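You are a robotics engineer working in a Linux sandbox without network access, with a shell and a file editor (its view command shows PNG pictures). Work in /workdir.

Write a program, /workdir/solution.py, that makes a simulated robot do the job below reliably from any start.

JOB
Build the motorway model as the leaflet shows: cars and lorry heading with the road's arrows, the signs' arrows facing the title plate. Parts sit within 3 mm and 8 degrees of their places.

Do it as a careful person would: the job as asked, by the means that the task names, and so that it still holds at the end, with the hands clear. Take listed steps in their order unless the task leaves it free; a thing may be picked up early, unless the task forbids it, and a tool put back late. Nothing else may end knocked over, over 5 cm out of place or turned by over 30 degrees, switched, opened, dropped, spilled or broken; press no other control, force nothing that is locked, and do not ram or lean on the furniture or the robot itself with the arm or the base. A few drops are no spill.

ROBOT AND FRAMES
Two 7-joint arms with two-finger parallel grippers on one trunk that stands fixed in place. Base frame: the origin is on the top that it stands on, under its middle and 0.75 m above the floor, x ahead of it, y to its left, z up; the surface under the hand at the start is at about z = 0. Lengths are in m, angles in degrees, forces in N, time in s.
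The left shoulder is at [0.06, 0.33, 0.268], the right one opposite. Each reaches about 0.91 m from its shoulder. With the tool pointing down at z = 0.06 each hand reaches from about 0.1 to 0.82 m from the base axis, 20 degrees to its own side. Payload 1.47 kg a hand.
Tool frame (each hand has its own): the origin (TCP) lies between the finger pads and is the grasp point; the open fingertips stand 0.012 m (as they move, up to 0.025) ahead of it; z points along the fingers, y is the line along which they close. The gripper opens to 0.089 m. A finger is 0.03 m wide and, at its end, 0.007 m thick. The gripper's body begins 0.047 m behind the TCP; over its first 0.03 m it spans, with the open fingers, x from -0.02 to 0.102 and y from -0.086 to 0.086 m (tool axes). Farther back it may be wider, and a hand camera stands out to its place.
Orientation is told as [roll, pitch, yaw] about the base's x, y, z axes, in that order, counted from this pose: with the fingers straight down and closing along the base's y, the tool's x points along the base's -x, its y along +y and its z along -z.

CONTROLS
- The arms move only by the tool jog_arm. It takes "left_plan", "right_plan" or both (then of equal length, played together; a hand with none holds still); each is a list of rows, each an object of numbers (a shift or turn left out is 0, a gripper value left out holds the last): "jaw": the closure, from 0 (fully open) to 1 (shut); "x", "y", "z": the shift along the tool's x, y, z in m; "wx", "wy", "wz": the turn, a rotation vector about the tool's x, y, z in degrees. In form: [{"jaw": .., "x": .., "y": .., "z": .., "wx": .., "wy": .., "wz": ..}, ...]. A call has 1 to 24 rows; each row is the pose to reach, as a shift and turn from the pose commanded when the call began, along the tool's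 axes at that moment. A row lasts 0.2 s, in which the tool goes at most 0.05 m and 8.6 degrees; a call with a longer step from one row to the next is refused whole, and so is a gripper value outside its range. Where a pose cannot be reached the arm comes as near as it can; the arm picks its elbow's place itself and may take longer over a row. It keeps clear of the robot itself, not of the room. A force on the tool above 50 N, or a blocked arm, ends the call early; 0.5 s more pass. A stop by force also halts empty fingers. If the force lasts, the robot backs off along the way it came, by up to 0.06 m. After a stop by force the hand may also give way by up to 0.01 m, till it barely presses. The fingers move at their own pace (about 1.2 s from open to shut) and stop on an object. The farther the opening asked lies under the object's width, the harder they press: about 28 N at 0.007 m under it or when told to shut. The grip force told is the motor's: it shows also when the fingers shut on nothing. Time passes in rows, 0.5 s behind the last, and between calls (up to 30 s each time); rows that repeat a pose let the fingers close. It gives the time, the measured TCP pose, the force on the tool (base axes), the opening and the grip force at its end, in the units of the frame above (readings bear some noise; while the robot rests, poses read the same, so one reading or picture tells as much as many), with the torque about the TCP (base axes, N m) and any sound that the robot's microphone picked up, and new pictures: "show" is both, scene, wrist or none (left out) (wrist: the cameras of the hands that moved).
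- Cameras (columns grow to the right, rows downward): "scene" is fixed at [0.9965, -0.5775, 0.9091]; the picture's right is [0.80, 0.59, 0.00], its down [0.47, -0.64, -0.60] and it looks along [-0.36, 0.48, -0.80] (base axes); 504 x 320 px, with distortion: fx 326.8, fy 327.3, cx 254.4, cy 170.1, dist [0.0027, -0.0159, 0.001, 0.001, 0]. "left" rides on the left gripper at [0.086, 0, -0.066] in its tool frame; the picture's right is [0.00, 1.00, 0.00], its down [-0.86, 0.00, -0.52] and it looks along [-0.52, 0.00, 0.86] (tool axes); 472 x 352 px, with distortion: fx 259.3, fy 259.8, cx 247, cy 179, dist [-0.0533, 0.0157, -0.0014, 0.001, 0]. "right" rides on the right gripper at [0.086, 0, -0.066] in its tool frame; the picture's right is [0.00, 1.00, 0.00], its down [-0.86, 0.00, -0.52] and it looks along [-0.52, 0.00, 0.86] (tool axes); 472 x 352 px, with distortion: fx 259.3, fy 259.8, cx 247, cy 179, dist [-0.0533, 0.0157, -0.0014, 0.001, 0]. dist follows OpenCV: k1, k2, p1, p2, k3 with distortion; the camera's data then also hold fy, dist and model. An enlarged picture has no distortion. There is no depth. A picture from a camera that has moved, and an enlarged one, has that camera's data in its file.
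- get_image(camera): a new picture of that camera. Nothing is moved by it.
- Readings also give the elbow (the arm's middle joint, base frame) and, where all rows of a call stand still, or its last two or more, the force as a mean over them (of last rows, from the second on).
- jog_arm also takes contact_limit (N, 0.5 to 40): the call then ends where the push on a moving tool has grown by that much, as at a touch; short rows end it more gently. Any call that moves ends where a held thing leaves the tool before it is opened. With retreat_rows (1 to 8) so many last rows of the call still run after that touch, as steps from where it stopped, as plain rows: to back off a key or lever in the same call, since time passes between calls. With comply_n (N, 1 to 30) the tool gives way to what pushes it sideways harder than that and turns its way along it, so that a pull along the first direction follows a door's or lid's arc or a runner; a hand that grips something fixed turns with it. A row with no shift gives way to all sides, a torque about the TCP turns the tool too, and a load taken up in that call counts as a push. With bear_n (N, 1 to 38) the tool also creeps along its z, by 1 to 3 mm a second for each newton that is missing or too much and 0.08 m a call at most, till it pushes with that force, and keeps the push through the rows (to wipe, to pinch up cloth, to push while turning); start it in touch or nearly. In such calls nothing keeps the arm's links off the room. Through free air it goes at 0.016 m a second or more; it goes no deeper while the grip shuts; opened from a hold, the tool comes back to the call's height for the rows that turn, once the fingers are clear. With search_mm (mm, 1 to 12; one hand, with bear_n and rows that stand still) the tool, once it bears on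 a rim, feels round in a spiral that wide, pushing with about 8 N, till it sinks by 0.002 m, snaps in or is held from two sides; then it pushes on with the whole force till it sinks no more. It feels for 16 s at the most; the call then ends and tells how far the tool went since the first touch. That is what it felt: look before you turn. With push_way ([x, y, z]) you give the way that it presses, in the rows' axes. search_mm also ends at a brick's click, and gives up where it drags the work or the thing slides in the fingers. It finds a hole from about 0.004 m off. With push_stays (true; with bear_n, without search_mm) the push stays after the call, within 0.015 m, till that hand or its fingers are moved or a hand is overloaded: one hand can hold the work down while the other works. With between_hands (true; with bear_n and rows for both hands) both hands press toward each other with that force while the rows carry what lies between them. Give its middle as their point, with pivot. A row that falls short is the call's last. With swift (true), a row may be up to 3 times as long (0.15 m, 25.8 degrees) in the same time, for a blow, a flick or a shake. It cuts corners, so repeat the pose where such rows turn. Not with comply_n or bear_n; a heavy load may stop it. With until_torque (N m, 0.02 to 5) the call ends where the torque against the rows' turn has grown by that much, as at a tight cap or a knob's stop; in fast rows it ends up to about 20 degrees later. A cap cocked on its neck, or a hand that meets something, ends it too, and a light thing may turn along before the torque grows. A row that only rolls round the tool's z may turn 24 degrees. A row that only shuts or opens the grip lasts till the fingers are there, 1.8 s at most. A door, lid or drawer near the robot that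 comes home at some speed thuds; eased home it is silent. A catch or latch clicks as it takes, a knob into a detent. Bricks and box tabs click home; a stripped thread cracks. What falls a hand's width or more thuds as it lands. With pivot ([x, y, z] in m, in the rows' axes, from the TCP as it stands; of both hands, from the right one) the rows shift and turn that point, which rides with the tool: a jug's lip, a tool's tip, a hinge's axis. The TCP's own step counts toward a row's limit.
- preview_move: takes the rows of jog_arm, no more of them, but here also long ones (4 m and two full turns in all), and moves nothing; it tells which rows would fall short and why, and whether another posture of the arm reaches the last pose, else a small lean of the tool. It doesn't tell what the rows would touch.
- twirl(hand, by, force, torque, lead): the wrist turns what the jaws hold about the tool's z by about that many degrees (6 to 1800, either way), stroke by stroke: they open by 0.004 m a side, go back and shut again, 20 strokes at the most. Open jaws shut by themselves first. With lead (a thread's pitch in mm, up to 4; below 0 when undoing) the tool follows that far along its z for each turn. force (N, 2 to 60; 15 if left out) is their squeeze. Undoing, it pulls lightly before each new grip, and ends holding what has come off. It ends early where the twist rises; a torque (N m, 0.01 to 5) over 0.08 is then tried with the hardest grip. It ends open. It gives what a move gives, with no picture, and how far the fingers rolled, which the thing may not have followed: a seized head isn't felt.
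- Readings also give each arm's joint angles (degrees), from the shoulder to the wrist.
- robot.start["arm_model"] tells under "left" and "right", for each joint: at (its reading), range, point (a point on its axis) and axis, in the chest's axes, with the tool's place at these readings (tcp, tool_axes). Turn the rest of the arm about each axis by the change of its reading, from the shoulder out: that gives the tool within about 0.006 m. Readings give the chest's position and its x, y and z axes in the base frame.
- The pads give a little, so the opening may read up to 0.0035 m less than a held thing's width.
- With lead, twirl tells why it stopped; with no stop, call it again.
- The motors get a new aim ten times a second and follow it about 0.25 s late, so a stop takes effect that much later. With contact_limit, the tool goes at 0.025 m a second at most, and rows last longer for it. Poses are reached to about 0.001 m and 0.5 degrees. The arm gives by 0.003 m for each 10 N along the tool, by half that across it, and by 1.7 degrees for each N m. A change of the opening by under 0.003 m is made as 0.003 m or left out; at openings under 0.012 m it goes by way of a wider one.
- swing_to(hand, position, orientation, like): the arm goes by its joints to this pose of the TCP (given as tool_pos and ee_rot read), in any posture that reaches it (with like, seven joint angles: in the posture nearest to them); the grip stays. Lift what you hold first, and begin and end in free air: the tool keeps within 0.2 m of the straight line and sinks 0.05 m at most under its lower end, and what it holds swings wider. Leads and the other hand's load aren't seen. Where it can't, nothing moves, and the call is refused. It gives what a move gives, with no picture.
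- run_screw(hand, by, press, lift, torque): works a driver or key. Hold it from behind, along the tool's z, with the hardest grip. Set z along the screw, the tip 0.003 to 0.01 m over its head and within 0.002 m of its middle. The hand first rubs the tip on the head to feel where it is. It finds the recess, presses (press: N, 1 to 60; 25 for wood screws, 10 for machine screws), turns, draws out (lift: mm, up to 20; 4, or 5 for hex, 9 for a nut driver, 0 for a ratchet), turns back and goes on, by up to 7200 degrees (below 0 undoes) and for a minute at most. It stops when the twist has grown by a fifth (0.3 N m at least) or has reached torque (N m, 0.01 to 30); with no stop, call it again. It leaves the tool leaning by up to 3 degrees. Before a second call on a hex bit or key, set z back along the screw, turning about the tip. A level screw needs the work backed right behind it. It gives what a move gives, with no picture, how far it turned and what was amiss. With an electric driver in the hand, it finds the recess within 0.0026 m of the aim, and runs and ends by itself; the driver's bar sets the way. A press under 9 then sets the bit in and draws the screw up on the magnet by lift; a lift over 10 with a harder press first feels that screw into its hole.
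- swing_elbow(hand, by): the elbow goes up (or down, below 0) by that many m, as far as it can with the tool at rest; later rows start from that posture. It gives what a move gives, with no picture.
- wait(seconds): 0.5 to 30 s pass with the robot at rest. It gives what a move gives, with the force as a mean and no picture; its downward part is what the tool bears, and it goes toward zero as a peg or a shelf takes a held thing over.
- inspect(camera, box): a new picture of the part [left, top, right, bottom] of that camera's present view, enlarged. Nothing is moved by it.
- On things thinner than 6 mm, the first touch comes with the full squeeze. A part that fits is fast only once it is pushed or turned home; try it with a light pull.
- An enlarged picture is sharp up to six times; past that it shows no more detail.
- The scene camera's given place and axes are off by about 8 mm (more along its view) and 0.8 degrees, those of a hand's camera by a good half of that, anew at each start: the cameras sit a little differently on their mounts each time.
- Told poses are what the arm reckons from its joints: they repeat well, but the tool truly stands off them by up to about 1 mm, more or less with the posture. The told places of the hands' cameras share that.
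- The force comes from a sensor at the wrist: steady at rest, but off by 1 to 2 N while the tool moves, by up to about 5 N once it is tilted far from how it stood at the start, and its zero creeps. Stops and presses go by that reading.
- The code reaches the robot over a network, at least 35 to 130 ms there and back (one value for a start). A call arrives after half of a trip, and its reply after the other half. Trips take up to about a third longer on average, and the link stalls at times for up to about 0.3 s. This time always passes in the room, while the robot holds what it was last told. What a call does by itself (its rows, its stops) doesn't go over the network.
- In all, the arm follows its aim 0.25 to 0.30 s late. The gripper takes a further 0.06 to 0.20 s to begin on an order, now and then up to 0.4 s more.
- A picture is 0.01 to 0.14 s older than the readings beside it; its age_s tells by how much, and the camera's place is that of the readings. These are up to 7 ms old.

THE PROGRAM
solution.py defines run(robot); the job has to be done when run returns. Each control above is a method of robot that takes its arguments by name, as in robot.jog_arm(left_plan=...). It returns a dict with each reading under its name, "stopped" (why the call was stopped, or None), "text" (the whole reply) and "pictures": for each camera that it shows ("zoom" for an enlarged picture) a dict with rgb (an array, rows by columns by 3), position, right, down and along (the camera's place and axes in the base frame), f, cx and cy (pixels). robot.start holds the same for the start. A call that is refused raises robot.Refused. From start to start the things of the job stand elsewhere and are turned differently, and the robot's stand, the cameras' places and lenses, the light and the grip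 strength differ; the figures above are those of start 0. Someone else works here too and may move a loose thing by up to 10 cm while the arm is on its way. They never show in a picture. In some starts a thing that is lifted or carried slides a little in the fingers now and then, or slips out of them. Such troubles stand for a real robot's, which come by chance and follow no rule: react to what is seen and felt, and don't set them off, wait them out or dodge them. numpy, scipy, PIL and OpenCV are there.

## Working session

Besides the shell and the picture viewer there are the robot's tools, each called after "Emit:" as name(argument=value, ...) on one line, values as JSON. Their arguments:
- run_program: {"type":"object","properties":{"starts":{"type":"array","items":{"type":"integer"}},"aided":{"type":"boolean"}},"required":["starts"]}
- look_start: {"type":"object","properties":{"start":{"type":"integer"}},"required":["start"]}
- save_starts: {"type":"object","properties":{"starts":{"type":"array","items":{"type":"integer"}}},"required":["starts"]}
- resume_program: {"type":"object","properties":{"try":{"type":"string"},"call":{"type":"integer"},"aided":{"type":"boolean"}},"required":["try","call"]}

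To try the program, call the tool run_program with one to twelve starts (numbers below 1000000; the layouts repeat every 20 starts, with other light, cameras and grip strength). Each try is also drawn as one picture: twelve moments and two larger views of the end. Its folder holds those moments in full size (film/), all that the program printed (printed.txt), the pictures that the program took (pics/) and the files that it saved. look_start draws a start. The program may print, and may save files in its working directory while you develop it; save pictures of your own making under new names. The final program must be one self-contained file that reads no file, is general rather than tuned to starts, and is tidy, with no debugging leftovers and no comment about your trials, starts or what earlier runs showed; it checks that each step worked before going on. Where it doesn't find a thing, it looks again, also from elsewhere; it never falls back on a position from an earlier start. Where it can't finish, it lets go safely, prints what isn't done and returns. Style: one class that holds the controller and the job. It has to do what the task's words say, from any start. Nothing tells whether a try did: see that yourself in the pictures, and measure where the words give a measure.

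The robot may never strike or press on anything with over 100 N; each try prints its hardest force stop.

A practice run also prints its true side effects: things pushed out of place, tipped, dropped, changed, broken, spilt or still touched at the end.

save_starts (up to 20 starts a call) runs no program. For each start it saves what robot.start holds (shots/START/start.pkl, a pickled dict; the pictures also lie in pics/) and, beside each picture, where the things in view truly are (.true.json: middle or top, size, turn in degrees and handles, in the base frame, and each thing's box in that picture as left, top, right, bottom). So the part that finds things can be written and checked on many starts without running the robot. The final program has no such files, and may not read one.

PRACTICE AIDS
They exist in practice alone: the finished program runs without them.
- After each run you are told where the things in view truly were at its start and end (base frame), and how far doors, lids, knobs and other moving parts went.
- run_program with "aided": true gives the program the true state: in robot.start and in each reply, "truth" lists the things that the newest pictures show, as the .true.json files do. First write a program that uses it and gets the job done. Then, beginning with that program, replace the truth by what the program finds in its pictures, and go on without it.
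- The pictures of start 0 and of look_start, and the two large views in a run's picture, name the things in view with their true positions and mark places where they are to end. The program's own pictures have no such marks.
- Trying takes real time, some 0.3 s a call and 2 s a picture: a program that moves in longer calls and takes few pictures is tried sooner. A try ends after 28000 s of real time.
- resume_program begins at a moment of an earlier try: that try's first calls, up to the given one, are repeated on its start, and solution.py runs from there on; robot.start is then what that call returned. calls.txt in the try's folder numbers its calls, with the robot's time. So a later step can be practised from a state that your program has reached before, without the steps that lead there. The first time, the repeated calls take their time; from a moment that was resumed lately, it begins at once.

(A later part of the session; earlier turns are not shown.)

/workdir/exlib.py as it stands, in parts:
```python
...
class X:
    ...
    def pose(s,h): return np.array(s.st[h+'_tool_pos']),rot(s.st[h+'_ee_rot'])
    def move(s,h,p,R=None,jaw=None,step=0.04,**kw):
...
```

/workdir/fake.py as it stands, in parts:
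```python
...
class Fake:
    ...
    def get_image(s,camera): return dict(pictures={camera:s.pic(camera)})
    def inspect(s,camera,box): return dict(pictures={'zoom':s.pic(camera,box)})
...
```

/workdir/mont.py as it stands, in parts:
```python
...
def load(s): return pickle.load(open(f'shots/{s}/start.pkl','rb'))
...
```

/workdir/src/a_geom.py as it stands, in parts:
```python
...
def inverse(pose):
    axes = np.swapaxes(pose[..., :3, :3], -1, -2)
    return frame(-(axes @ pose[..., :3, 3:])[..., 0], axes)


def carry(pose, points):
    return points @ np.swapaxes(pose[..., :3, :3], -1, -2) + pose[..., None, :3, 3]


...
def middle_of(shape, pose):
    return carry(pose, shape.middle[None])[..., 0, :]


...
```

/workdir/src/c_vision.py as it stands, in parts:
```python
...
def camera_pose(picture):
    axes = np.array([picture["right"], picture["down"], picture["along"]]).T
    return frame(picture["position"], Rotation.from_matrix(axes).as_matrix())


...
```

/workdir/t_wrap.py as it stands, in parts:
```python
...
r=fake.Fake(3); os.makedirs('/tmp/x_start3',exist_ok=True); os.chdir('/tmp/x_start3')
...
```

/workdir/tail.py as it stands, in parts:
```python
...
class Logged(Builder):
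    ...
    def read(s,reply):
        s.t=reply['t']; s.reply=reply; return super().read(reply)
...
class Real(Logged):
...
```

```bash
cd /workdir; sleep 45; tail -n 12 fk/4.txt; grep -n -B6 -A3 "Setback\|!!" fk/4.txt | head -60; cat tail.py devcfg.py mk.sh
```

```text
 recheck p102 0.10 -
Setback: the green sign is not to be seen where it was
 find 10 views 1s: green sign -
 find 13 views 1s: green sign -
 find 23 views 2s: green sign -
 find 22 views 2s: green sign -
 find 22 views 2s: green sign -
 find 32 views 2s: green sign -
 find 19 views 1s: green sign -
Giving up: no green sign is to be found
Not in place: green sign, orange sign, lamp, lamp
== layout 4 home 15 robot t 912 cpu 175 pics 244 calls 675 ['jog falls short', 'load hits beam'] flipped steps 80
15- recheck p38 0.91 (0.1 -0.1 0.2 | -0.0 0.1 -0.3)
16-  ways 0.88/up1/m0.00 0.88/up0/m0.00 0.88/up0/m-1.00 0.88/up-1/m-1.00 [38, 35, 34, 29]
17- recheck p39 0.83 (-0.3 0.1 -0.0 | -0.0 -0.0 -0.2)
18-  ways 0.88/up1/m0.00 0.88/up0/m-1.00 0.88/up0/m-1.00 0.88/up-1/m-1.00 [39, 38, 35, 34]
19- ident hedge 2 looks (433.0 -42.9 6.0 | 0.0 0.1 105.6)
20-  ways 0.85/up1/m0.00 0.86/up0/m0.00 0.86/up0/m-1.00 0.86/up-1/m-1.00 [38, 13, 29, 35]
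21:Setback: no pose to go to
22- ident hedge 0 looks (285.1 -60.8 -0.1 | 0.0 0.0 30.0)
23-  ways 0.86/up1/m0.00 0.87/up0/m0.00 0.87/up0/m0.00 0.87/up-1/m-1.00 [38, 39, 13, 35]
24- recheck p40 0.88 (0.6 -0.2 0.3 | 0.0 -0.1 -0.6)
--
35- load w15.0 firm 0.70 slid 0.73 (-0.0 -0.1 0.1 | -0.1 -0.0 -0.1)
36- base sup 0.93 (-0.0 -0.0 -0.1 | 0.0 -0.0 -0.0)
37- lowered 10.1 [ 0. -0.]
38-   search needed, off by 2.7
39-   pressed, off by 2.7
40- let go [ 2.7 -0.4  2.5]
41:   !! jog falls short
42- base sup 0.94 (0.0 -0.0 -0.1 | -0.0 0.0 0.0)
43- sits hedge False home 0.53 (0.4 0.0 0.0 | -0.0 0.1 0.5) other 0.65 (8.7 -1.3 10.2 | -1.4 -89.9 2.2)
44- base sup 0.92 (-0.1 -0.1 0.0 | -0.0 -0.1 0.0)
--
196- load w2.0 firm 0.74 slid 0.82 (3.3 0.0 1.6 | 0.1 -9.1 -0.0)
197- base sup 0.96 (0.2 0.0 -0.1 | 0.0 0.0 -0.0)
198- load w2.0 firm 0.74 slid 0.83 (3.7 0.0 1.4 | 0.1 -11.7 -0.0)
199- base sup 0.96 (-0.1 -0.1 -0.1 | 0.0 -0.0 0.0)
200- load w2.0 firm 0.84 slid 0.88 (-0.0 0.0 0.0 | 0.1 -0.0 -0.0)
201- base sup 0.96 (-0.1 -0.1 -0.0 | 0.0 0.0 -0.0)
202:   !! load hits beam
203- lowered -2.0 [ 0. -0.]
204- let go [ 0. -0. -2.]
205- base sup 0.96 (0.1 0.0 -0.2 | 0.0 -0.0 0.0)
206- sits green sign False home 0.14 (-0.1 0.1 0.0 | 0.1 -0.0 -0.1) other 0.18 (-2.3 -0.1 8.2 | 0.1 -0.1 0.1)
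207- base sup 0.90 (-0.2 0.1 -0.1 | 0.0 -0.0 -0.0)
208- sits green sign False home 0.02 (0.0 -0.0 -0.1 | 0.0 0.0 0.0) other 0.08 (0.7 -1.3 -1.6 | -1.3 6.0 -0.1)
209-The green sign does not sit in its place.
210- find 1 views 0s: green sign -
211- recheck p102 0.10 -
212:Setback: the green sign is not to be seen where it was
213- find 10 views 1s: green sign -
214- find 13 views 1s: green sign -
215- find 23 views 2s: green sign -


import time, pickle, os, sys
def _pp(T): return '(%.1f %.1f %.1f | %.1f %.1f %.1f)'%(*(T[:3,3]*1e3),*Rotation.from_matrix(T[:3,:3]).as_euler('xyz',degrees=True))
def _st(o): return '(%.1f %.1f %.1f | %.1f %.1f %.1f)'%(*(o[:3]*1e3),*np.degrees(o[3:]))
_best=best_fit; _last=[]
def best_fit(*a,**k):
    r=_best(*a,**k); _last.append(r); del _last[:-40]; return r
class Logged(Builder):
    save=False
    def read(s,reply):
        s.t=reply['t']; s.reply=reply; return super().read(reply)
    def calibrate(s,view,found):
        super().calibrate(view,found); print(' cal',view.arm.name,'sup %.2f'%found.support,_pp(s.base.pose),_pp(view.arm.lens))
    def find_leaflet(s):
        super().find_leaflet(); print(' leaf %.2f'%_last[-1].score,_pp(s.leaflet.pose),'mat',_pp(s.mat.pose))
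    def find(s,parts,views):
        t=time.time(); super().find(parts,views)
        print(' find %d views %.0fs:'%(len(views),time.time()-t),', '.join(p.name+(' -' if p.pose is None else ' %d,%d,%d/%d'%(*(middle_of(p.shape,p.pose)[:2]*1e3),heading(p.pose),np.degrees(np.arccos(min(p.pose[2,2],1))))) for p in parts))
    def identify(s,part):
        n=s.pictures; super().identify(part); print(' ident',part.name,s.pictures-n,'looks',_pp(part.pose))
    def plan(s,place):
        t=time.time(); m=super().plan(place)
        if not m.arm: return m
        tilt=lambda T:np.degrees(np.arccos(min(-T[2,2],1)))
        print('t%d p%d plan %s %s cost %.1f w%d tilt %d>%d %s %.1fs'%(s.t,s.pictures,m.part.name,m.arm.name,m.cost,m.width*1e3,tilt(m.part.pose@m.grip) if m.part.pose is not None else -1,tilt(m.goal@m.grip),'' if m.place else 'STAGE '+_pp(m.goal),time.time()-t)); return m
    def recheck(s,part,view):
        P=part.pose
        try: super().recheck(part,view)
        finally: print(' recheck p%d %.2f'%(view.number,s.refined.score),'-' if part.pose is None else _st(offset(P,part.pose)))
    def check_load(s,arm,view):
        H=arm.held
        try: super().check_load(arm,view)
        finally: print(' load w%.1f firm %.2f slid %.2f'%(arm.opening*1e3,_last[-2].score,_last[-1].score),_st(offset(H,arm.held)))
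    def check_base(s,view):
        B=s.base.pose
        try: return super().check_base(view)
        finally: print(' base sup %.2f'%_last[-1].support,_st(offset(B,_last[-1].pose)))
    def sits(s,part,view):
        ok=super().sits(part,view); h,o=_last[-2:]; g=_last[-3].pose@inverse(s.base.pose)@part.pose
        print(' sits',part.name,ok,'home %.2f'%h.score,_st(offset(g,h.pose)),'other %.2f'%o.score,_st(offset(g,o.pose))); return ok
    def lower(s,arm,tool,height):
        z=super().lower(arm,tool,height); print(' lowered %.1f'%(z*1e3),np.round((arm.pose[:2,3]-tool[:2,3])*1e3,1)); s.tool=tool; return z
    def let_go(s,arm):
        print(' let go',np.round((arm.pose[:3,3]-s.tool[:3,3])*1e3,1)); return super().let_go(arm)
    def fit_mat(s,shifts):
        super().fit_mat(shifts); print(' mat %.2f'%_last[-1].score,_pp(s.mat.pose),'leaf',_pp(s.leaflet.pose))
    def attempt(s,step,*a):
        def traced(*a):
            try: step(*a)
            except ValueError: import traceback; traceback.print_exc(file=sys.stdout); raise
        return super().attempt(traced,*a)
    def refine(s,part,guess,views):
        r=super().refine(part,guess,views); s.refined=r; return r
    def review(s,view,but=None):
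        before=[p for p in s.standing() if p.place and p.sure]; super().review(view,but)
        for p in before:
            if not p.sure: print(' doubt',p.name,'in view',view.number)
_ways=open_ways
def open_ways(kind,fits,views):
    if len(fits)>1: print('  ways',' '.join('%.2f/up%d/m%.2f'%(f.score,round(f.pose[2,2]),mark_sighting(kind,f.pose,views)) for f in fits),[v.number for v in views])
    return _ways(kind,fits,views)
#--run
import re, traceback
class Spy:
    def __init__(s,robot):
        s.r=robot; s.start=robot.start; s.Refused=robot.Refused; s.n=0; s.f=open('dev_calls.txt','w'); s.b=None; s.truth={}; s.t0=time.time(); s.np=0
        os.makedirs('dev',exist_ok=True); pickle.dump(robot.start,open('dev/start.pkl','wb'))
    def __getattr__(s,name):
        def call(**k):
            s.n+=1; t=time.time(); a={q:v for q,v in k.items() if not q.endswith('_plan')}; h=k.get('hand') or k.get('camera')
            for q in HANDS:
                if q+'_plan' in k: h=q; a['rows']=len(k[q+'_plan']); a['last']={x:round(y,4) for x,y in k[q+'_plan'][-1].items()}
            for q in ('position','orientation','like','push_way','box'):
                if q in a: a[q]=np.round(a[q],3).tolist()
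            try: r=getattr(s.r,name)(**k)
            except s.Refused as e:
                print(s.n,name,a,'REFUSED',e,file=s.f,flush=True); print('  refused',name,e); raise
            h=h if h in HANDS else getattr(s,'h','left'); s.h=h
            if 't' not in r: print('%d r%.0f+%.1f'%(s.n,t-s.t0,time.time()-t),name,h,'picture',s.b and s.b.pictures,file=s.f,flush=True)
            else: print('%d t%.1f r%.0f+%.1f'%(s.n,r['t'],t-s.t0,time.time()-t),name,h,a,'->',r[h+'_tool_pos'],r[h+'_ee_rot'],'F',r[h+'_ft_force'],'M',r[h+'_moment'],'w',r[h+'_grip_width'],r[h+'_gripper_force'],'q',r[h+'_joint angles'],'STOP' if r['stopped'] else '',r['stopped'] or '',file=s.f,flush=True)
            extra=[l for l in r.get('text','').split('\n') if not re.match(r'(left_|right_|t:|chest|left joints allow|right joints allow|$)',l)]
            if name not in('get_image','inspect') and extra: print('     TEXT',' | '.join(extra)[:700],file=s.f,flush=True)
            if r.get('stopped') or 'bear_n' in k: print('  #%d'%s.n,name,{q:v for q,v in a.items() if q in('bear_n','search_mm','contact_limit')},'z %.1f'%(r[h+'_tool_pos'][2]*1e3),'F',r[h+'_ft_force'],'stop:',r['stopped'])
            if r.get('pictures') and s.b:
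                b=s.b; key,p=next(iter(r['pictures'].items()))
                pickle.dump(dict(call=s.n,cam=h,pic=dict(p,rgb=cv2.imencode('.png',p['rgb'])[1]),truth=r.get('truth'),base=b.base.pose,mat=b.mat.pose,leaflet=b.leaflet.pose,
                    arms={a.name:dict(lens=a.lens,mount=a.mount,pose=a.pose,opening=a.opening,load=next((i for i,q in enumerate(b.parts) if q is a.load),None),held=getattr(a,'held',None)) for a in b.arms},
                    parts=[(q.name,q.pose,bool(q.place)) for q in b.parts]),open('dev/%03d.pkl'%b.pictures,'wb'))
            return r
        return call
class Real(Logged):
    setbacks=0
    def attempt(s,step,*a):
        ok=super().attempt(step,*a); s.setbacks+=not ok
        if not getattr(s,'ending',0) and (s.setbacks>MAX_SETBACKS or time.time()-s.robot.t0>MAX_REAL): s.ending=1; raise RuntimeError('dev limit')
        return ok
    def work_on(s,place):
        print('-- call %d real %d'%(s.robot.n,time.time()-s.robot.t0)); super().work_on(place)
def run(robot):
    spy=Spy(robot); b=spy.b=Real(spy); k=int(re.search(r'start(\d+)',os.getcwd()).group(1))
    if k in ONLY: b.places=[p for i,p in enumerate(b.places) if i in ONLY[k]]
    b.run(); print('END t %.0f real %.0f pictures %d setbacks %d'%(b.t,time.time()-spy.t0,b.pictures,b.setbacks))
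MAX_SETBACKS=7; MAX_REAL=1700
ONLY={5:[0,1,3,4,5,6,7,8],3:list(range(10,19))}
#!/bin/bash
# mk.sh dev  -> with logging wrapper ; mk.sh -> final
cd /workdir
if [ "$1" = dev ]; then cat src/*.py tail.py devcfg.py > solution.py; else cat src/*.py > solution.py; fi
python3 -c "import ast,sys; ast.parse(open('solution.py').read())" && wc -l solution.py
```

```bash
cd /workdir; cat fake.py; cat dev.py
```

```text
from dev import *
import dev
from truth import things
from mont import load
import copy
COL={k:np.array(v[0],float) for k,v in PAINTS.items()}; COL['mat']=np.array([105.,88,68]); COL['table']=np.array([165.,175,188]); COL['white']=np.array([175.,185,190])
_build=dev.build
def keep(solids,marks=(),*a,**k):
    r=_build(solids,marks,*a,**k); r.solids=list(solids); r.marks=list(marks); return r
dev.build=keep
DIRS=unit(np.array([d for d in product((-1,0,1),repeat=3) if any(d)],float))
def faces(shape):
    if not hasattr(shape,'faces'):
        shape.faces=[]
        for b in shape.solids:
            P=b.corners if b.rounding==0 else (b.corners[:,None]+b.rounding*DIRS).reshape(-1,3)
            h=ConvexHull(P); shape.faces.append((P[h.simplices],h.equations[:,:3],b.colour))
    return shape.faces
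def render(items,cam,f,c,size,rng):
    S=2; im=np.zeros((size[1]*S,size[0]*S,3),np.uint8)+110; back=inverse(cam); L=unit(np.array([.3,.4,1]))
    def poly(P,col):
        if (P[:,2]<.01).all(): return
        if (P[:,2]<.01).any():
            Q=[]
            for a,b in zip(P,np.roll(P,-1,0)):
                if a[2]>=.01: Q.append(a)
                if (a[2]>=.01)!=(b[2]>=.01): Q.append(a+(b-a)*(.01-a[2])/(b[2]-a[2]))
            P=np.array(Q)
        u=(P[:,:2]/P[:,2:]*f+c+.5)*S-.5
        if (u.max(0)<0).any() or (u.min(0)>np.array(size)*S).any(): return
        cen=u.mean(0); u=u-.35*np.sign(u-cen)*(np.abs(u-cen)>.5)
        cv2.fillPoly(im,[np.round(np.clip(u,-1e5,1e5)*16).astype(np.int32)],[float(x) for x in col],cv2.LINE_8,4)
    todo=[]
    for shape,pose,layer in items:
        T=back@pose; d0=np.linalg.norm(middle_of(shape,T))
        for k,(tri,n,col) in enumerate(faces(shape)):
            lay=layer if layer>=9 or k==0 else 9
            todo.append((lay,-np.linalg.norm(carry(T,tri.reshape(-1,3).mean(0)[None])) if lay==9 and layer<9 else -d0,carry(pose,tri.reshape(-1,3))[:,2].mean(),len(todo),shape,T,pose,k))
    for lay,_,_,_,shape,T,pose,k in sorted(todo,key=lambda t:t[:4]):
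        tri,n,col=shape.faces[k]; P=carry(T,tri.reshape(-1,3)).reshape(-1,3,3); nn=n@T[:3,:3].T
        sh=.72+.38*(n@pose[:3,:3].T@L)
        for j in np.flatnonzero((nn*P[:,0]).sum(1)<0): poly(P[j],COL[col]*sh[j])
        for m in shape.marks:
            if not inside(shape.planes[k],m.corners.mean(0)[None],.6*MM)[0]: continue
            C=m.corners
            if len(C)==2: a=np.cross(unit(C[1]-C[0]),m.normal)*.9*MM; C=np.array([C[0]+a,C[1]+a,C[1]-a,C[0]-a])
            Q=carry(T,C)
            if (T[:3,:3]@m.normal)@Q[0]<0: poly(Q,COL[m.colour]*(.72+.38*(pose[:3,:3]@m.normal@L))*(1.3 if m.colour=='grey' else 1))
    im=cv2.resize(im,size,interpolation=cv2.INTER_AREA).astype(np.float32)
    return np.clip(cv2.GaussianBlur(im,(0,0),.5)+rng.normal(0,1.5,im.shape),0,255).astype(np.uint8)
class Refused(Exception): pass
class Fake:
    Refused=Refused
    def __init__(s,k,trouble=0,seed=0):
        s.rng=rng=np.random.default_rng(k+100*seed); s.trouble=trouble; st=load(k); s.K=dev.kit(); s.t=0; s.npic=0; s.ncall=0; s.events=[]
        T=things(k); B=[t for t in T if t['name']=='base'][0]
        sy=-.3 if k in(4,8,14,15,17,18) else {6:-.05,7:.05,13:-.05,19:-.05}.get(k,0); sx=-.05*(k==19)
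        s.base=shift(*B['centre'][:2],.022)@turn('z',B['yaw']); s.mat=shift(.522+sx,sy,.006)
        s.sh=dict(base=dev.model_base(dev.base_pegs()),mat=dev.work_mat(),leaf=dev.leaflet(),table=keep([block('table',900,2400,(-30,0))],(),50,100),pegs=keep(dev.base_pegs()))
        s.leaf=shift(0,0,.002)@pickle.load(open('/workdir/leaves.pkl','rb'))[k]; s.table=shift(.27+sx,0,0)
        s.rack=np.array([[(.05+sx,-.75+sy,0),(.275+sx,-.45+sy,.16)],[(.05+sx,-.75+sy,0),(.25+sx,-.55+sy,.28)],[(.48+sx,-.74+sy,0),(.62+sx,-.6+sy,.04)]])
        s.parts=[]
        for t in T:
            if t['name'] not in s.K: continue
            kd=s.K[t['name']]; c=np.array(t['centre'])
            R=turn('z',t['yaw'])@(kd.rests[1] if t['tilt']>60 else np.eye(4))
            if 1<t['tilt']<60:
                d=c[:2]-s.mat[:2,3]; ax=np.argmax(np.abs(d)-[.16,.44]); R=turn('yx'[ax],t['tilt']*np.sign(d[ax])*(1,-1)[ax])@R
            P=frame(c-middle_of(kd.shape,R))@R
            if not 1<t['tilt']<60: P[2,3]+=s.floor(c[None])[0]-carry(P,kd.shape.corners)[:,2].min()
            s.parts.append(Record(name=t['name'],kind=kd,shape=kd.shape,pose=P,home=None))
        for n in ['beam','blue sign','green sign','orange sign']+['lamp']*(2-sum(p.name=='lamp' for p in s.parts)):
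            kd=s.K[n]
            while True:
                c=np.array([rng.uniform(.39,.47 if n=='beam' else .66)+sx,rng.uniform(-.42,-.17)+sy,.006]); P=frame(c)@turn('z',rng.uniform(0,360))
                if s.free(kd.shape,P,.025): break
            s.parts.append(Record(name=n,kind=kd,shape=kd.shape,pose=P,home=None))
        for n,kd in s.K.items():
            if 'sign' in n: kd.shape.marks.append(patch('white','-y',-1.5,oblong(0,27,4,18)))
            elif kd.mark or 'car' in n: kd.shape.marks.append(patch('dark','-z',0,oblong(0,0,6.7,16.7)))
        s.places=[Record(name=n,pose=shift(x*MM,y*MM,z*MM)@turn('z',a)) for step in STEPS for n,x,y,z,a in step]
        s.arms={h:arm_model(st,h) for h in HANDS}
        for a in s.arms.values():
            a.q=a.zero.copy(); a.pose=a.tool.copy(); a.w=.089; a.lens=nudged(np.eye(4),np.r_[rng.normal(0,.003,3),rng.normal(0,.005,3)]); a.load=None
        s.st=st; s.start=dict(st,**s.reply(None)); s.start['pictures']=dict(st['pictures'],scene=s.pic('scene'))
    def free(s,shape,P,gap,but=None):
        c=carry(P,shape.cloud)
        return all(box_gap(carry(inverse(q),c),b).min()>gap for q,b in [(p.pose,p.shape.box) for p in s.parts if p is not but]+[(s.base,s.sh['base'].box),(s.leaf,LEAFLET_BULK),(np.eye(4),s.rack)])
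    def floor(s,P):
        h=np.zeros(len(P))
        for T,half,z in((s.mat,(.16,.44),.006),(s.base,(.13,.13),.022)): h[(np.abs(carry(inverse(T),P)[:,:2])<half).all(1)]=z
        return h
    def reply(s,stopped):
        r=dict(stopped=stopped,t=s.t,text='',pictures={}); s.ncall+=1
        for h,a in s.arms.items():
            r.update({h+'_tool_pos':a.pose[:3,3].round(4).tolist(),h+'_ee_rot':Rotation.from_matrix((a.pose@DOWN)[:3,:3]).as_euler('xyz',degrees=True).round(1).tolist(),h+'_joint angles':np.degrees(a.q).round(1).tolist(),h+'_grip_width':a.w,h+'_ft_force':[0,0,0],h+'_moment':[0,0,0],h+'_gripper_force':0})
        return r
    def pic(s,h,box=None):
        p=s.st['pictures'][h]; size=p['rgb'].shape[1::-1]; f=p['f']; c=np.array([p['cx'],p['cy']]); s.npic+=1
        if box: z=size[0]/(box[2]-box[0]); f*=z; c=(c-box[:2])*z
        told=camera_pose(p) if h=='scene' else s.arms[h].pose@s.arms[h].mount
        cam=told@(s.arms[h].lens if h!='scene' else nudged(np.eye(4),np.array([.005,-.005,.008,.008,-.008,.004])))
        it=[(s.sh['table'],s.table,0),(s.sh['mat'],s.mat,1),(s.sh['base'],s.base,2),(s.sh['leaf'],s.leaf,3)]+[(q.shape,q.pose,11 if h!='scene' and q is s.arms[h].load else 9) for q in s.parts]
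        if h!='scene':
            w=s.arms[h].w/MM; tip=fingertip(w*MM)/MM
            it.append((keep([block('dark',30,sorted((k*w/2,k*(w/2+8))),(tip-50,tip)) for k in(1,-1)],(),30,50),s.arms[h].pose,10))
        return dict(rgb=render(it,cam,f,c,size,s.rng),f=f,cx=c[0],cy=c[1],position=told[:3,3],right=told[:3,0],down=told[:3,1],along=told[:3,2])
    def get_image(s,camera): return dict(pictures={camera:s.pic(camera)})
    def inspect(s,camera,box): return dict(pictures={'zoom':s.pic(camera,box)})
    def wait(s,seconds): s.t+=seconds; return s.reply(None)
    def note(s,txt):
        if txt not in s.events[-3:]: s.events.append(txt); print('   !!',txt)
    def seat_of(s,p):
        for pl in s.places:
            if pl.name!=p.name: continue
            for G in s.base@pl.pose@p.kind.turns:
                o=offset(G,p.pose)
                if np.linalg.norm(o[:2])<.012 and o[2]<.02 and np.linalg.norm(o[3:])<.3:
                    e=np.linalg.norm((carry(p.pose,p.shape.box[0]*[.9,.9,0])-carry(G,p.shape.box[0]*[.9,.9,0]))[:,:2],axis=1).max() if p.name=='beam' else np.linalg.norm(o[:2])
                    return G,o[2],e,pl
        return None
    def step(s,a,q,pose,guard):
        a.q,a.pose=q,pose
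        if a.load: a.load.pose=pose@a.held
        if np.abs(q[2])>1.7: s.flips=getattr(s,'flips',0)+1
        B=gripper(a.w); back=inverse(pose); pts=carry(pose,lattice(B))
        for p in s.parts:
            if p is not a.load and np.linalg.norm(p.pose[:3,3]-pose[:3,3])<.35:
                if gripper_gap(carry(back@p.pose,p.shape.cloud),B).min()==0: s.note('gripper hits '+p.name)
                if a.load and not s.seat_of(a.load) and overlap(a.load.shape,a.load.pose,p.shape,p.pose)>0: s.note('load hits '+p.name)
        if (pts[:,2]<s.floor(pts)).any(): s.note('gripper hits floor')
        if box_gap(carry(inverse(s.leaf),pts),LEAFLET_BULK).min()==0 : s.note('hits leaflet')
        if box_gap(carry(inverse(s.leaf),links(a,q[None])[0]),s.sh['leaf'].box).min()<.048: s.note(a.name+' link hits leaflet')
        if box_gap(pts,s.rack).min()==0: s.note('hits rack/cloth')
        if a.load and guard:
            st=s.seat_of(a.load); c=carry(a.load.pose,a.load.shape.corners)
            if st: return st[1]<(0 if st[2]<.0006 else .005 if st[2]<.0016 else a.load.kind.peg_height)
            return (c[:,2]<s.floor(c)).any()
    def settle(s,p,rest=None):
        if rest is None:
            R=[r@t for r in p.kind.rests for t in p.kind.turns]+([r@t for r in p.kind.rests for t in p.kind.alike] if p.kind.mark else [])
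            rest=max(R,key=lambda r:r[2,:3]@p.pose[2,:3]); up=Rotation.align_vectors([UP],[p.pose[:3,:3]@rest[2,:3]])[0].as_matrix(); rest=frame(axes=up@p.pose[:3,:3])
        m=middle_of(p.shape,p.pose); p.pose=shift(m[0],m[1],s.floor(m[None])[0])@resting(p.shape,rest)
    def disturb(s,a):
        r=s.rng
        if s.trouble and a.load and r.random()<.05*s.trouble:
            d=shift(r.normal(0,.003),0,abs(r.normal(0,.003)))@turn('y',r.normal(0,6)); a.held=d@a.held; a.load.pose=a.pose@a.held; print('   ~~ slide',pp(d))
        if s.trouble and a.load and r.random()<.03*s.trouble:
            p=a.load; a.load=None; a.w=0; P=p.pose
            while True:
                p.pose=shift(*r.normal(0,.06,2))@P; s.settle(p,turn('z',r.uniform(0,360))@p.kind.rests[r.integers(len(p.kind.rests))])
                if s.free(p.shape,p.pose,.005,p) and p.pose[0,3]<.7: break
            print('   ~~ dropped',p.name,pp(p.pose)); return 'the held thing left the tool'
        L=[p for p in s.parts if p.home is None and all(p is not b.load for b in s.arms.values())]
        if s.trouble and L and not a.load and r.random()<.04*s.trouble:
            p=min(L,key=lambda p:np.linalg.norm(p.pose[:2,3]-a.pose[:2,3])); P=p.pose
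            for _ in range(50):
                p.pose=shift(*r.uniform(-.07,.07,2))@P; s.settle(p)
                if s.free(p.shape,p.pose,.015,p) and p.pose[0,3]<.7: print('   ~~ moved',p.name,pp(p.pose)); break
            else: p.pose=P
    def swing_to(s,hand,position,orientation,like):
        a=s.arms[hand]; T=frame(position,Rotation.from_euler('xyz',orientation,degrees=True).as_matrix())@DOWN
        q,c=reach(a,T[None],np.radians(like)); 
        if not np.isfinite(c[0]): raise Refused('no')
        n=int(np.abs(q[0]-a.q).max()/.08)+2; s.t+=.8+np.degrees(np.abs(q[0]-a.q).max())/50; Q=np.linspace(a.q,q[0],n)
        for qq,P in zip(Q,forward(a,Q)[0]): s.step(a,qq,P,False)
        a.pose=T; return s.reply(s.disturb(a))
    def jog_arm(s,left_plan=None,right_plan=None,contact_limit=None,bear_n=None,search_mm=None,push_way=None,**kw):
        a=s.arms['left' if left_plan else 'right']; rows=left_plan or right_plan; assert 1<=len(rows)<=24; T0=a.pose; s.t+=.5+.2*len(rows); prev=T0
        if bear_n:
            st=s.seat_of(a.load) if a.load else None
            if st and st[2]<(.0016 if not search_mm else .005):
                if search_mm: print('   search needed, off by %.1f'%(st[2]*1e3)); s.t+=5
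                print('   pressed, off by %.1f'%(st[2]*1e3))
                a.pose=shift(*(st[0][:3,3]-a.load.pose[:3,3]))@a.pose; a.load.pose=st[0]; a.held=inverse(a.pose)@st[0]; a.q=reach(a,a.pose[None],a.q)[0][0]
            else: print('   press missed',st and st[1:3])
            return s.reply(None)
        for r in rows:
            T=nudged(T0,np.array([r.get(k,0) for k in('x','y','z','wx','wy','wz')])*np.repeat([1,np.pi/180],3)); d,an=apart(prev,T); assert d<=.05 and an<=8.6,(d,an)
            if contact_limit: s.t+=max(d/.025-.2,0)
            if d+an>1e-6:
                S=in_steps(prev,[T],.0005 if contact_limit and a.load else .01); Q,c=reach(a,S,a.q)
                if not np.isfinite(c).all(): s.note('jog falls short'); return s.reply(None)
                for q,P in zip(Q,S):
                    if s.step(a,q,P,contact_limit): return s.reply('touch')
                if a.load: a.load.home=None
            prev=T
            if 'jaw' in r:
                w=.089*(1-r['jaw']); s.t+=1
                if w>a.w and a.load:
                    st=s.seat_of(a.load)
                    if st and st[1]<.004 and st[2]<.0016: a.load.pose=st[0]; a.load.home=st[3]
                    else: s.settle(a.load)
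                    a.load=None
                if w<a.w:
                    for p in s.parts:
                        c=carry(inverse(a.pose)@p.pose,p.shape.skin); c=c[(np.abs(c[:,0])<.015)&(np.abs(c[:,1])<a.w/2)&(c[:,2]<fingertip(a.w))&(c[:,2]>-.03)]
                        if len(c) and r['jaw']==1:
                            Ra=(inverse(a.pose)@p.pose)[:3,:3]; y=Ra[:,np.argmax(np.abs(Ra[1]))]; y=y*np.sign(y[1])
                            fix=frame(axes=Rotation.align_vectors([[0,1,0]],[y])[0].as_matrix()) if p.name!='tree' else np.eye(4); fix=frame(c.mean(0))@fix@frame(-c.mean(0)); c=carry(fix,c)
                            a.held=shift(y=-(c[:,1].max()+c[:,1].min())/2)@fix@inverse(a.pose)@p.pose; w=np.ptp(c[:,1])-.001; a.load=p; p.pose=a.pose@a.held; break
                a.w=max(w,0)
        return s.reply(None)
if __name__=='__main__':
    tr=float(sys.argv[2]) if len(sys.argv)>2 else 0; seed=int(sys.argv[3]) if len(sys.argv)>3 else 0
    for k in map(int,sys.argv[1].split(',')):
        r=Fake(k,tr,seed); t=time.time(); exec(open('/workdir/tail.py').read().split('#--run')[0],dev.__dict__)
        b=dev.Logged(r); b.run()
        print('== layout',k,'home',sum(p.home is not None for p in r.parts),'robot t %.0f cpu %.0f pics %d calls %d'%(r.t,time.time()-t,r.npic,r.ncall),r.events,'flipped steps',getattr(r,'flips',0))
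import sys,glob,pickle,time
for _f in sorted(glob.glob('/workdir/src/*.py')): exec(compile(open(_f).read(),_f,'exec'))
from mont import show
from geo import logs,lab,ortho,tri,onz
np.set_printoptions(precision=3,suppress=True,linewidth=170)
def overlay(view,items,gain=1.3,scale=1):
    im=np.clip(view.rgb*gain,0,255).astype(np.uint8)
    if scale!=1: im=cv2.resize(im,None,fx=scale,fy=scale,interpolation=cv2.INTER_CUBIC)
    for it in items:
        l=outline(it[0],it[1],view)
        for p in l.pixels: cv2.circle(im,tuple((((p+.5)*scale-.5)*16).astype(int)),10,(255,0,255),-1,cv2.LINE_AA,4)
    return im
def shapefit(fn,P,free,poses,obs,vtrust,ptrust=None,spreads=(2,1,.6,.4,.3,.25),quiet=False,pprior=3.0):
    """obs: list of [instance, view, correction(6)] ; returns P, poses"""
    P=dict(P); P0=dict(P); n=len(free); keys=list(poses); pose0=dict(poses); poses=dict(poses)
    for sp in spreads:
        S=fn(P); D=[]
        for k in free:
            Q=dict(P); Q[k]+=0.003; S2=fn(Q)
            j=cKDTree(np.c_[S2.points,S2.out*2e-4]).query(np.c_[S.points,S.out*2e-4])[1]
            d=(S2.points[j]-S.points)/0.003; d[np.linalg.norm(d,axis=1)>0.012]=0
            D.append((d,(S2.rounding[j]-S.rounding)/0.003))
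        N=n+6*len(keys)+6*len(obs); H=np.zeros((N,N)); g=np.zeros(N); sup=[]
        for m,(key,v,c) in enumerate(obs):
            T=nudged(poses[key],c); l=outline(S,T,v)
            if len(l.index)==0: sup.append(0); continue
            sc=max(sp*MM*np.median(l.gain),.9); gap,w=match(v,l,S.brighter[l.index],sc)
            sup.append(np.mean(w*np.exp(-.5*(gap/sc)**2)))
            w=w/(1+(gap/(.8*sc))**2)**2/sc**2
            J=np.zeros((len(gap),N))
            for a,(d,dr) in enumerate(D):
                J[:,a]=(l.slope[:,:3]*d[l.index]).sum(1)+dr[l.index]*l.gain
            a=n+6*keys.index(key); J[:,a:a+6]=l.slope; b=n+6*len(keys)+6*m; J[:,b:b+6]=l.slope
            H+=J.T@(J*w[:,None]); g+=J.T@(w*gap)
            H[b:b+6,b:b+6]+=vtrust; g[b:b+6]-=vtrust@c
        for m in range(len(obs)):
            b=n+6*len(keys)+6*m; H[b:b+6,b:b+6]+=np.eye(6)
        for a,k in enumerate(free): H[a,a]+=pprior**-2; g[a]+=(P0[k]-P[k])*pprior**-2
        for m,k in enumerate(keys):
            a=n+6*m; W=(ptrust or {}).get(k,np.linalg.inv(doubt(5,5))); H[a:a+6,a:a+6]+=W; g[a:a+6]+=W@offset(poses[k],pose0[k])
        C=np.linalg.inv(H); x=C@g
        for a,k in enumerate(free): P[k]+=x[a]
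        for m,k in enumerate(keys): poses[k]=nudged(poses[k],x[n+6*m:n+6*m+6])
        for m,o in enumerate(obs): o[2]=o[2]+x[n+6*len(keys)+6*m:][:6]
    if not quiet: print(', '.join('%s=%.2f(%.2f)'%(k,P[k],C[a,a]**.5) for a,k in enumerate(free))); print('support',np.array(sup))
    return P,poses
def pp(T): return '%s rot %s'%(T[:3,3]*1e3,Rotation.from_matrix(T[:3,:3]).as_euler('xyz',degrees=True))
_L=None
def calview(k,i):
    global _L
    _L=_L or logs(); e=_L[k][i]; v=develop(e['pic']); C=pickle.load(open('/workdir/cal.pkl','rb')).get((k,e['cam']),np.eye(4)); v.pose=v.told@C
    v.pic=dict(e['pic'],position=v.pose[:3,3],right=v.pose[:3,0],down=v.pose[:3,1],along=v.pose[:3,2]); return v
_K=None
def KIT():
    global _K
    _K=_K or kit(); return _K
def rec(run,n):
    """view n of a dev run with the state at that time"""
    d=pickle.load(open(f'/workdir/runs/{run}/dev/{n:03d}.pkl','rb')); p=dict(d['pic'],rgb=cv2.imdecode(d['pic']['rgb'],1)); v=develop(p); a=d['arms'][d['cam']]
    v.pose=v.told@a['lens']; v.tool=v.told@inverse(a['mount']); v.blockers=[(fingers(round(a['opening']/MM)),v.tool)]; v.d=d; v.a=a; v.raw=p['rgb']; v.number=n
    v.things=[(KIT()[q[0]].shape,q[1],q[0]) for q in d['parts'] if q[1] is not None]
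    v.load=None if a['load'] is None else (KIT()[d['parts'][a['load']][0]].shape,v.tool@a['held'],d['parts'][a['load']][0])
    return v
def state(run,upto,at=None,keep=True):
    """a Builder with the views 1..upto of a run and the state believed at picture `at`"""
    r=Record(start=pickle.load(open(f'/workdir/runs/{run}/dev/start.pkl','rb')),Refused=KeyError); b=Builder(r)
    d=pickle.load(open(f'/workdir/runs/{run}/dev/{at or upto:03d}.pkl','rb')); b.base.pose,b.mat.pose,b.leaflet.pose=d['base'],d['mat'],d['leaflet']; b.lowest=OVER_PARTS
    A={a.name:a for a in b.arms}
    for a in b.arms: a.lens=d['arms'][a.name]['lens']
    for n in range(max(1,upto-35),upto+1):
        v=rec(run,n); v.arm=A[v.d['cam']]; v.pose=v.told@v.arm.lens
        if v.load: v.blockers.append(v.load[:2])
        b.views.append(v)
    b.pictures=upto+1
    if keep:
        for p,q in zip(b.parts,d['parts']): p.pose=q[1]
    return b
def crop(v,S,P,s=3,pad=12,raw=False,size=None):
    u=project(v,carry(inverse(v.pose)@P,S.corners))[0]; lo=np.maximum(u.min(0)-pad,0).astype(int); hi=np.minimum(u.max(0)+pad,v.rgb.shape[1::-1]).astype(int)
    im=overlay(v,[] if raw else [(S,P)],1.4,s); return im[lo[1]*s:hi[1]*s,lo[0]*s:hi[0]*s]
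```

```bash
cd /workdir; sed -n 24,62p fk/4.txt; echo ...; sed -n 150,206p fk/4.txt
```

```text
 recheck p40 0.88 (0.6 -0.2 0.3 | 0.0 -0.1 -0.6)
  ways 0.87/up1/m0.00 0.87/up0/m0.00 0.87/up0/m-1.00 0.87/up-1/m-1.00 [38, 40, 39, 13]
 recheck p41 0.84 (-0.9 -0.2 -0.1 | -0.2 -0.0 0.6)
  ways 0.86/up1/m0.00 0.86/up0/m-1.00 0.86/up0/m-1.00 0.86/up-1/m-1.00 [38, 41, 40, 39]
 ident hedge 2 looks (364.1 58.0 6.0 | -0.1 0.2 41.9)
t138 p42 plan hedge left cost 1.9 w16 tilt 0>0  0.5s
 recheck p42 0.89 (-0.0 0.1 -0.0 | -0.0 -0.1 0.3)
 load w15.0 firm 0.68 slid 0.74 (-0.4 -2.5 2.5 | -2.6 -0.1 -0.2)
 base sup 0.93 (-0.2 0.1 -0.1 | -0.0 -0.0 -0.0)
 lowered 10.0 [-0. -0.]
   press missed (np.float64(0.007596478102459076), np.float64(0.0026409126354751894))
 load w15.0 firm 0.70 slid 0.73 (-0.0 -0.1 0.1 | -0.1 -0.0 -0.1)
 base sup 0.93 (-0.0 -0.0 -0.1 | 0.0 -0.0 -0.0)
 lowered 10.1 [ 0. -0.]
   search needed, off by 2.7
   pressed, off by 2.7
 let go [ 2.7 -0.4  2.5]
   !! jog falls short
 base sup 0.94 (0.0 -0.0 -0.1 | -0.0 0.0 0.0)
 sits hedge False home 0.53 (0.4 0.0 0.0 | -0.0 0.1 0.5) other 0.65 (8.7 -1.3 10.2 | -1.4 -89.9 2.2)
 base sup 0.92 (-0.1 -0.1 0.0 | -0.0 -0.1 0.0)
 sits hedge True home 0.65 (0.2 -0.0 -0.1 | 0.0 0.0 0.1) other 0.64 (-7.2 0.1 8.6 | -0.2 91.2 0.2)
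t177 p47 plan hedge right cost 2.3 w16 tilt 0>0  0.4s
 recheck p47 0.89 (-0.0 -0.0 0.2 | -0.1 -0.1 -0.0)
 load w15.0 firm 0.62 slid 0.69 (0.0 -0.2 -0.1 | 0.2 0.0 0.0)
 base sup 0.91 (0.3 0.1 -0.1 | 0.0 0.0 0.0)
 lowered -0.1 [-0.  0.]
 let go [-0.   0.  -0.1]
 base sup 0.91 (-0.0 -0.0 -0.0 | -0.0 0.0 -0.0)
 sits hedge True home 0.57 (0.0 -0.1 -0.1 | -0.0 0.0 -0.2) other 0.60 (-7.8 0.2 7.4 | 0.5 89.9 -0.7)
t205 p50 plan hedge right cost 4.1 w16 tilt 0>0  0.2s
 recheck p50 0.89 (-0.1 -0.0 0.1 | -0.0 -0.0 -0.1)
 load w15.0 firm 0.70 slid 0.76 (0.1 -0.2 -0.1 | 0.1 0.0 0.0)
 base sup 0.96 (0.1 -0.0 -0.2 | 0.0 0.0 0.0)
 lowered -0.1 [-0. -0.]
 let go [-0.  -0.  -0.1]
 base sup 0.96 (-0.1 -0.0 -0.3 | -0.1 -0.0 0.0)
 sits hedge True home 0.64 (0.1 0.0 -0.1 | -0.1 0.0 -0.3) other 0.65 (0.2 0.4 15.2 | -0.6 -179.6 -0.0)
  ways 0.69/up1/m0.00 0.36/up1/m0.00 0.54/up-1/m0.00 0.58/up-1/m0.00 [36, 30, 34, 26]
...
 base sup 0.94 (-0.0 0.1 0.1 | 0.0 0.0 -0.0)
 sits post True home 0.72 (0.1 0.1 -0.0 | -0.0 -0.0 -0.3) other 0.72 (0.1 0.4 0.4 | -0.3 -0.0 -0.2)
t439 p82 plan post right cost 18.7 w12 tilt 24>23 STAGE (514.4 -81.1 18.6 | -180.0 84.0 30.0) 0.5s
 recheck p82 0.79 (-0.2 0.3 -0.0 | -0.3 0.3 0.1)
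 load w11.0 firm 0.73 slid 0.77 (0.2 -0.0 0.4 | 0.1 0.3 0.1)
 lowered -0.2 [-0. -0.]
 let go [-0.  -0.  -0.2]
 recheck p84 0.72 (-0.4 0.0 0.0 | -0.1 -0.1 0.1)
t463 p85 plan post left cost 8.3 w12 tilt 35>59  0.1s
 recheck p85 0.59 (0.0 0.0 0.7 | 0.1 -0.0 -0.1)
 load w11.0 firm 0.66 slid 0.67 (-0.1 -0.1 0.2 | 0.0 0.1 0.0)
 base sup 0.99 (-0.2 -0.4 0.1 | -0.0 0.0 0.0)
 lowered 0.4 [ 0. -0.]
 let go [ 0.  -0.   0.4]
 base sup 0.99 (-0.0 0.2 0.0 | -0.0 -0.0 -0.0)
 sits post True home 0.77 (-0.1 0.2 0.0 | 0.1 -0.1 0.3) other 0.77 (-0.6 0.2 1.0 | 0.2 -0.4 0.5)
 ident beam 0 looks (454.1 -676.1 6.0 | 0.4 -0.0 133.8)
t495 p88 plan beam right cost 2.0 w15 tilt 0>0  0.3s
 recheck p88 0.49 (-0.6 0.2 0.6 | -0.4 0.2 -0.1)
 load w15.1 firm 0.63 slid 0.63 (-0.2 -0.1 0.3 | -0.0 0.4 -0.0)
 base sup 0.96 (0.0 0.2 -0.1 | -0.0 0.0 0.0)
 lowered 5.8 [ 0. -0.]
   pressed, off by 0.7
 let go [0.1 0.7 1. ]
 base sup 0.96 (0.1 0.0 0.1 | 0.0 0.0 -0.0)
 sits beam True home 0.46 (-0.2 0.1 0.4 | -0.0 0.1 -0.0) other 0.45 (-1.1 0.0 2.8 | -0.2 1.1 -0.0)
  ways 0.73/up1/m0.00 0.73/up1/m0.00 [71, 59, 75, 58]
 recheck p91 0.79 (-0.0 0.6 0.1 | 0.2 0.0 -0.6)
  ways 0.75/up1/m0.00 0.75/up1/m-1.00 [71, 91, 59, 75]
 recheck p92 0.75 (-0.1 -0.6 -0.1 | -0.0 -0.0 -0.2)
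  ways 0.77/up1/m0.95 0.77/up1/m-1.00 [71, 92, 91, 59]
 ident blue sign 2 looks (536.8 -494.4 5.8 | 0.0 -0.1 171.5)
t532 p93 plan blue sign right cost 0.5 w3 tilt 0>0  0.2s
 recheck p93 0.76 (-0.1 -0.1 0.2 | -0.1 0.0 0.1)
 load w2.0 firm 0.79 slid 0.79 (-0.1 0.0 0.0 | 0.0 0.1 -0.0)
 base sup 0.96 (-0.1 -0.1 -0.0 | 0.0 0.0 -0.0)
 lowered -0.0 [-0. -0.]
 let go [-0. -0. -0.]
 base sup 0.96 (0.0 0.0 -0.0 | 0.0 0.0 -0.0)
 sits blue sign True home 0.68 (-0.0 -0.1 0.1 | -0.0 0.0 0.1) other 0.71 (-0.6 -0.2 1.0 | -0.4 -0.2 -179.9)
  ways 0.79/up1/m-1.00 0.79/up1/m0.00 [91, 88, 93, 92]
 recheck p96 0.75 (0.1 0.2 0.0 | 0.0 0.0 -0.6)
  ways 0.78/up1/m-1.00 0.78/up1/m0.90 [91, 96, 88, 93]
 ident green sign 1 looks (438.0 -567.7 5.9 | -0.1 0.1 -106.4)
t560 p97 plan green sign right cost 1.1 w3 tilt 0>0  0.2s
 recheck p97 0.77 (0.0 0.0 0.2 | 0.1 -0.1 0.1)
 load w2.0 firm 0.74 slid 0.82 (3.3 0.0 1.6 | 0.1 -9.1 -0.0)
 base sup 0.96 (0.2 0.0 -0.1 | 0.0 0.0 -0.0)
 load w2.0 firm 0.74 slid 0.83 (3.7 0.0 1.4 | 0.1 -11.7 -0.0)
 base sup 0.96 (-0.1 -0.1 -0.1 | 0.0 -0.0 0.0)
 load w2.0 firm 0.84 slid 0.88 (-0.0 0.0 0.0 | 0.1 -0.0 -0.0)
 base sup 0.96 (-0.1 -0.1 -0.0 | 0.0 0.0 -0.0)
   !! load hits beam
 lowered -2.0 [ 0. -0.]
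 let go [ 0. -0. -2.]
 base sup 0.96 (0.1 0.0 -0.2 | 0.0 -0.0 0.0)
 sits green sign False home 0.14 (-0.1 0.1 0.0 | 0.1 -0.0 -0.1) other 0.18 (-2.3 -0.1 8.2 | 0.1 -0.1 0.1)
```

```bash
cd /workdir; grep -h " load" runs/007*/printed.txt | head -40; python3 - <<'E'
import re
t=open('tail.py').read()
t=t.replace("""class Real(Logged):
    setbacks=0
""","""class Real(Logged):
    setbacks=0
    def extra(s,name,r):
        p=next(iter(r['pictures'].values())); s.robot.n+=1; print(s.robot.n,'extra',name,file=s.robot.f,flush=True)
        pickle.dump(dict(p,rgb=cv2.imencode('.png',p['rgb'])[1]),open('dev/%s%03d.pkl'%(name,s.pictures-1),'wb'))
    def check_load(s,arm,view):
        if EXTRA:
            p=s.robot.start['pictures']['scene']; c=carry(inverse(camera_pose(p)),middle_of(arm.load.shape,arm.pose@arm.held)[None])[0]
            u=np.clip(c[:2]/c[2]*p['f']+[p['cx'],p['cy']],[43,28],[460,291])
            s.extra('s',s.robot.r.inspect(camera='scene',box=np.r_[u-[42,27],u+[42,27]].tolist()))
        super().check_load(arm,view)
    def pick(s,move):
        super().pick(move)
        if EXTRA: s.extra('g',s.robot.r.get_image(camera=move.arm.name))
""")
open('tail.py','w').write(t)
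open('devcfg.py','w').write("MAX_SETBACKS=12; MAX_REAL=3000; EXTRA=1\nONLY={}\n")
E
cat t_wrap.py; ./mk.sh dev
```

```text
 load w32.8 firm 0.37 slid 0.48 (0.9 -0.9 0.5 | -2.8 -1.9 0.1)
 load w32.8 firm 0.47 slid 0.47 (0.0 0.1 0.0 | 0.1 -0.1 0.0)
 load w12.0 firm 0.59 slid 0.59 (-0.0 0.0 0.2 | -0.0 -0.4 0.0)
 load w12.0 firm 0.72 slid 0.70 (0.6 0.2 -0.2 | 0.0 -0.1 0.0)
 load w12.0 firm 0.64 slid 0.65 (0.6 0.1 -0.2 | -0.0 0.3 0.0)
 load w12.0 firm 0.58 slid 0.63 (-1.1 0.1 -1.5 | -0.1 -0.1 -0.0)
 load w12.0 firm 0.68 slid 0.69 (0.1 0.2 -0.0 | 0.0 -0.1 0.0)
 load w12.0 firm 0.63 slid 0.64 (0.6 0.1 -0.4 | -0.0 0.7 -0.0)
 load w12.0 firm 0.64 slid 0.64 (0.5 0.2 -0.3 | 0.1 0.5 0.0)
 load w12.0 firm 0.58 slid 0.66 (-0.3 0.1 -1.6 | -0.0 0.1 -0.0)
 load w12.0 firm 0.59 slid 0.65 (-1.4 -0.1 -1.7 | -0.2 0.7 -0.4)
 load w12.0 firm 0.49 slid 0.50 (0.9 -0.2 0.6 | 0.1 -0.1 0.0)
 load w14.7 firm 0.37 slid 0.42 (1.2 -0.1 0.3 | 0.0 2.8 0.3)
 load w14.7 firm 0.40 slid 0.40 (0.0 -0.0 0.0 | -0.1 -0.0 0.0)
 load w15.9 firm 0.68 slid 0.69 (-0.2 -0.2 0.2 | 0.4 -0.1 -0.1)
 load w15.9 firm 0.61 slid 0.66 (-0.2 0.2 0.0 | 1.7 -0.0 -0.1)
 load w56.8 firm 0.64 slid 0.68 (-2.5 0.2 1.9 | 0.3 11.2 -0.2)
 load w56.8 firm 0.69 slid 0.77 (-5.1 -0.0 3.3 | 0.1 -5.6 0.0)
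 load w56.8 firm 0.73 slid 0.80 (3.6 -0.0 -2.8 | 0.5 9.4 -0.4)
 load w15.9 firm 0.63 slid 0.72 (-0.4 -2.5 2.0 | -1.8 -0.2 -0.1)
 load w18.0 firm 0.65 slid 0.65 (0.2 -0.0 0.1 | -0.5 0.1 -0.1)
 load w44.0 firm 0.58 slid 0.57 (-0.0 -0.4 -0.5 | 0.3 -0.0 0.1)
 load w18.0 firm 0.62 slid 0.62 (0.2 0.1 -0.0 | -0.0 -0.1 -0.3)
 load w44.0 firm 0.62 slid 0.65 (0.2 0.2 -0.4 | 0.3 -0.8 -0.3)
 load w18.0 firm 0.50 slid 0.59 (0.3 1.0 -1.3 | 3.1 0.1 0.0)
 load w18.0 firm 0.61 slid 0.61 (-0.0 0.1 0.1 | -0.1 -0.1 -0.1)
import sys,os; sys.path.insert(0,'/workdir')
import fake,runpy
r=fake.Fake(3); os.makedirs('/tmp/x_start3',exist_ok=True); os.chdir('/tmp/x_start3')
g=runpy.run_path('/workdir/solution.py'); g['run'].__globals__['ONLY']={3:[12]}; g['run'](r)
2095 solution.py
```

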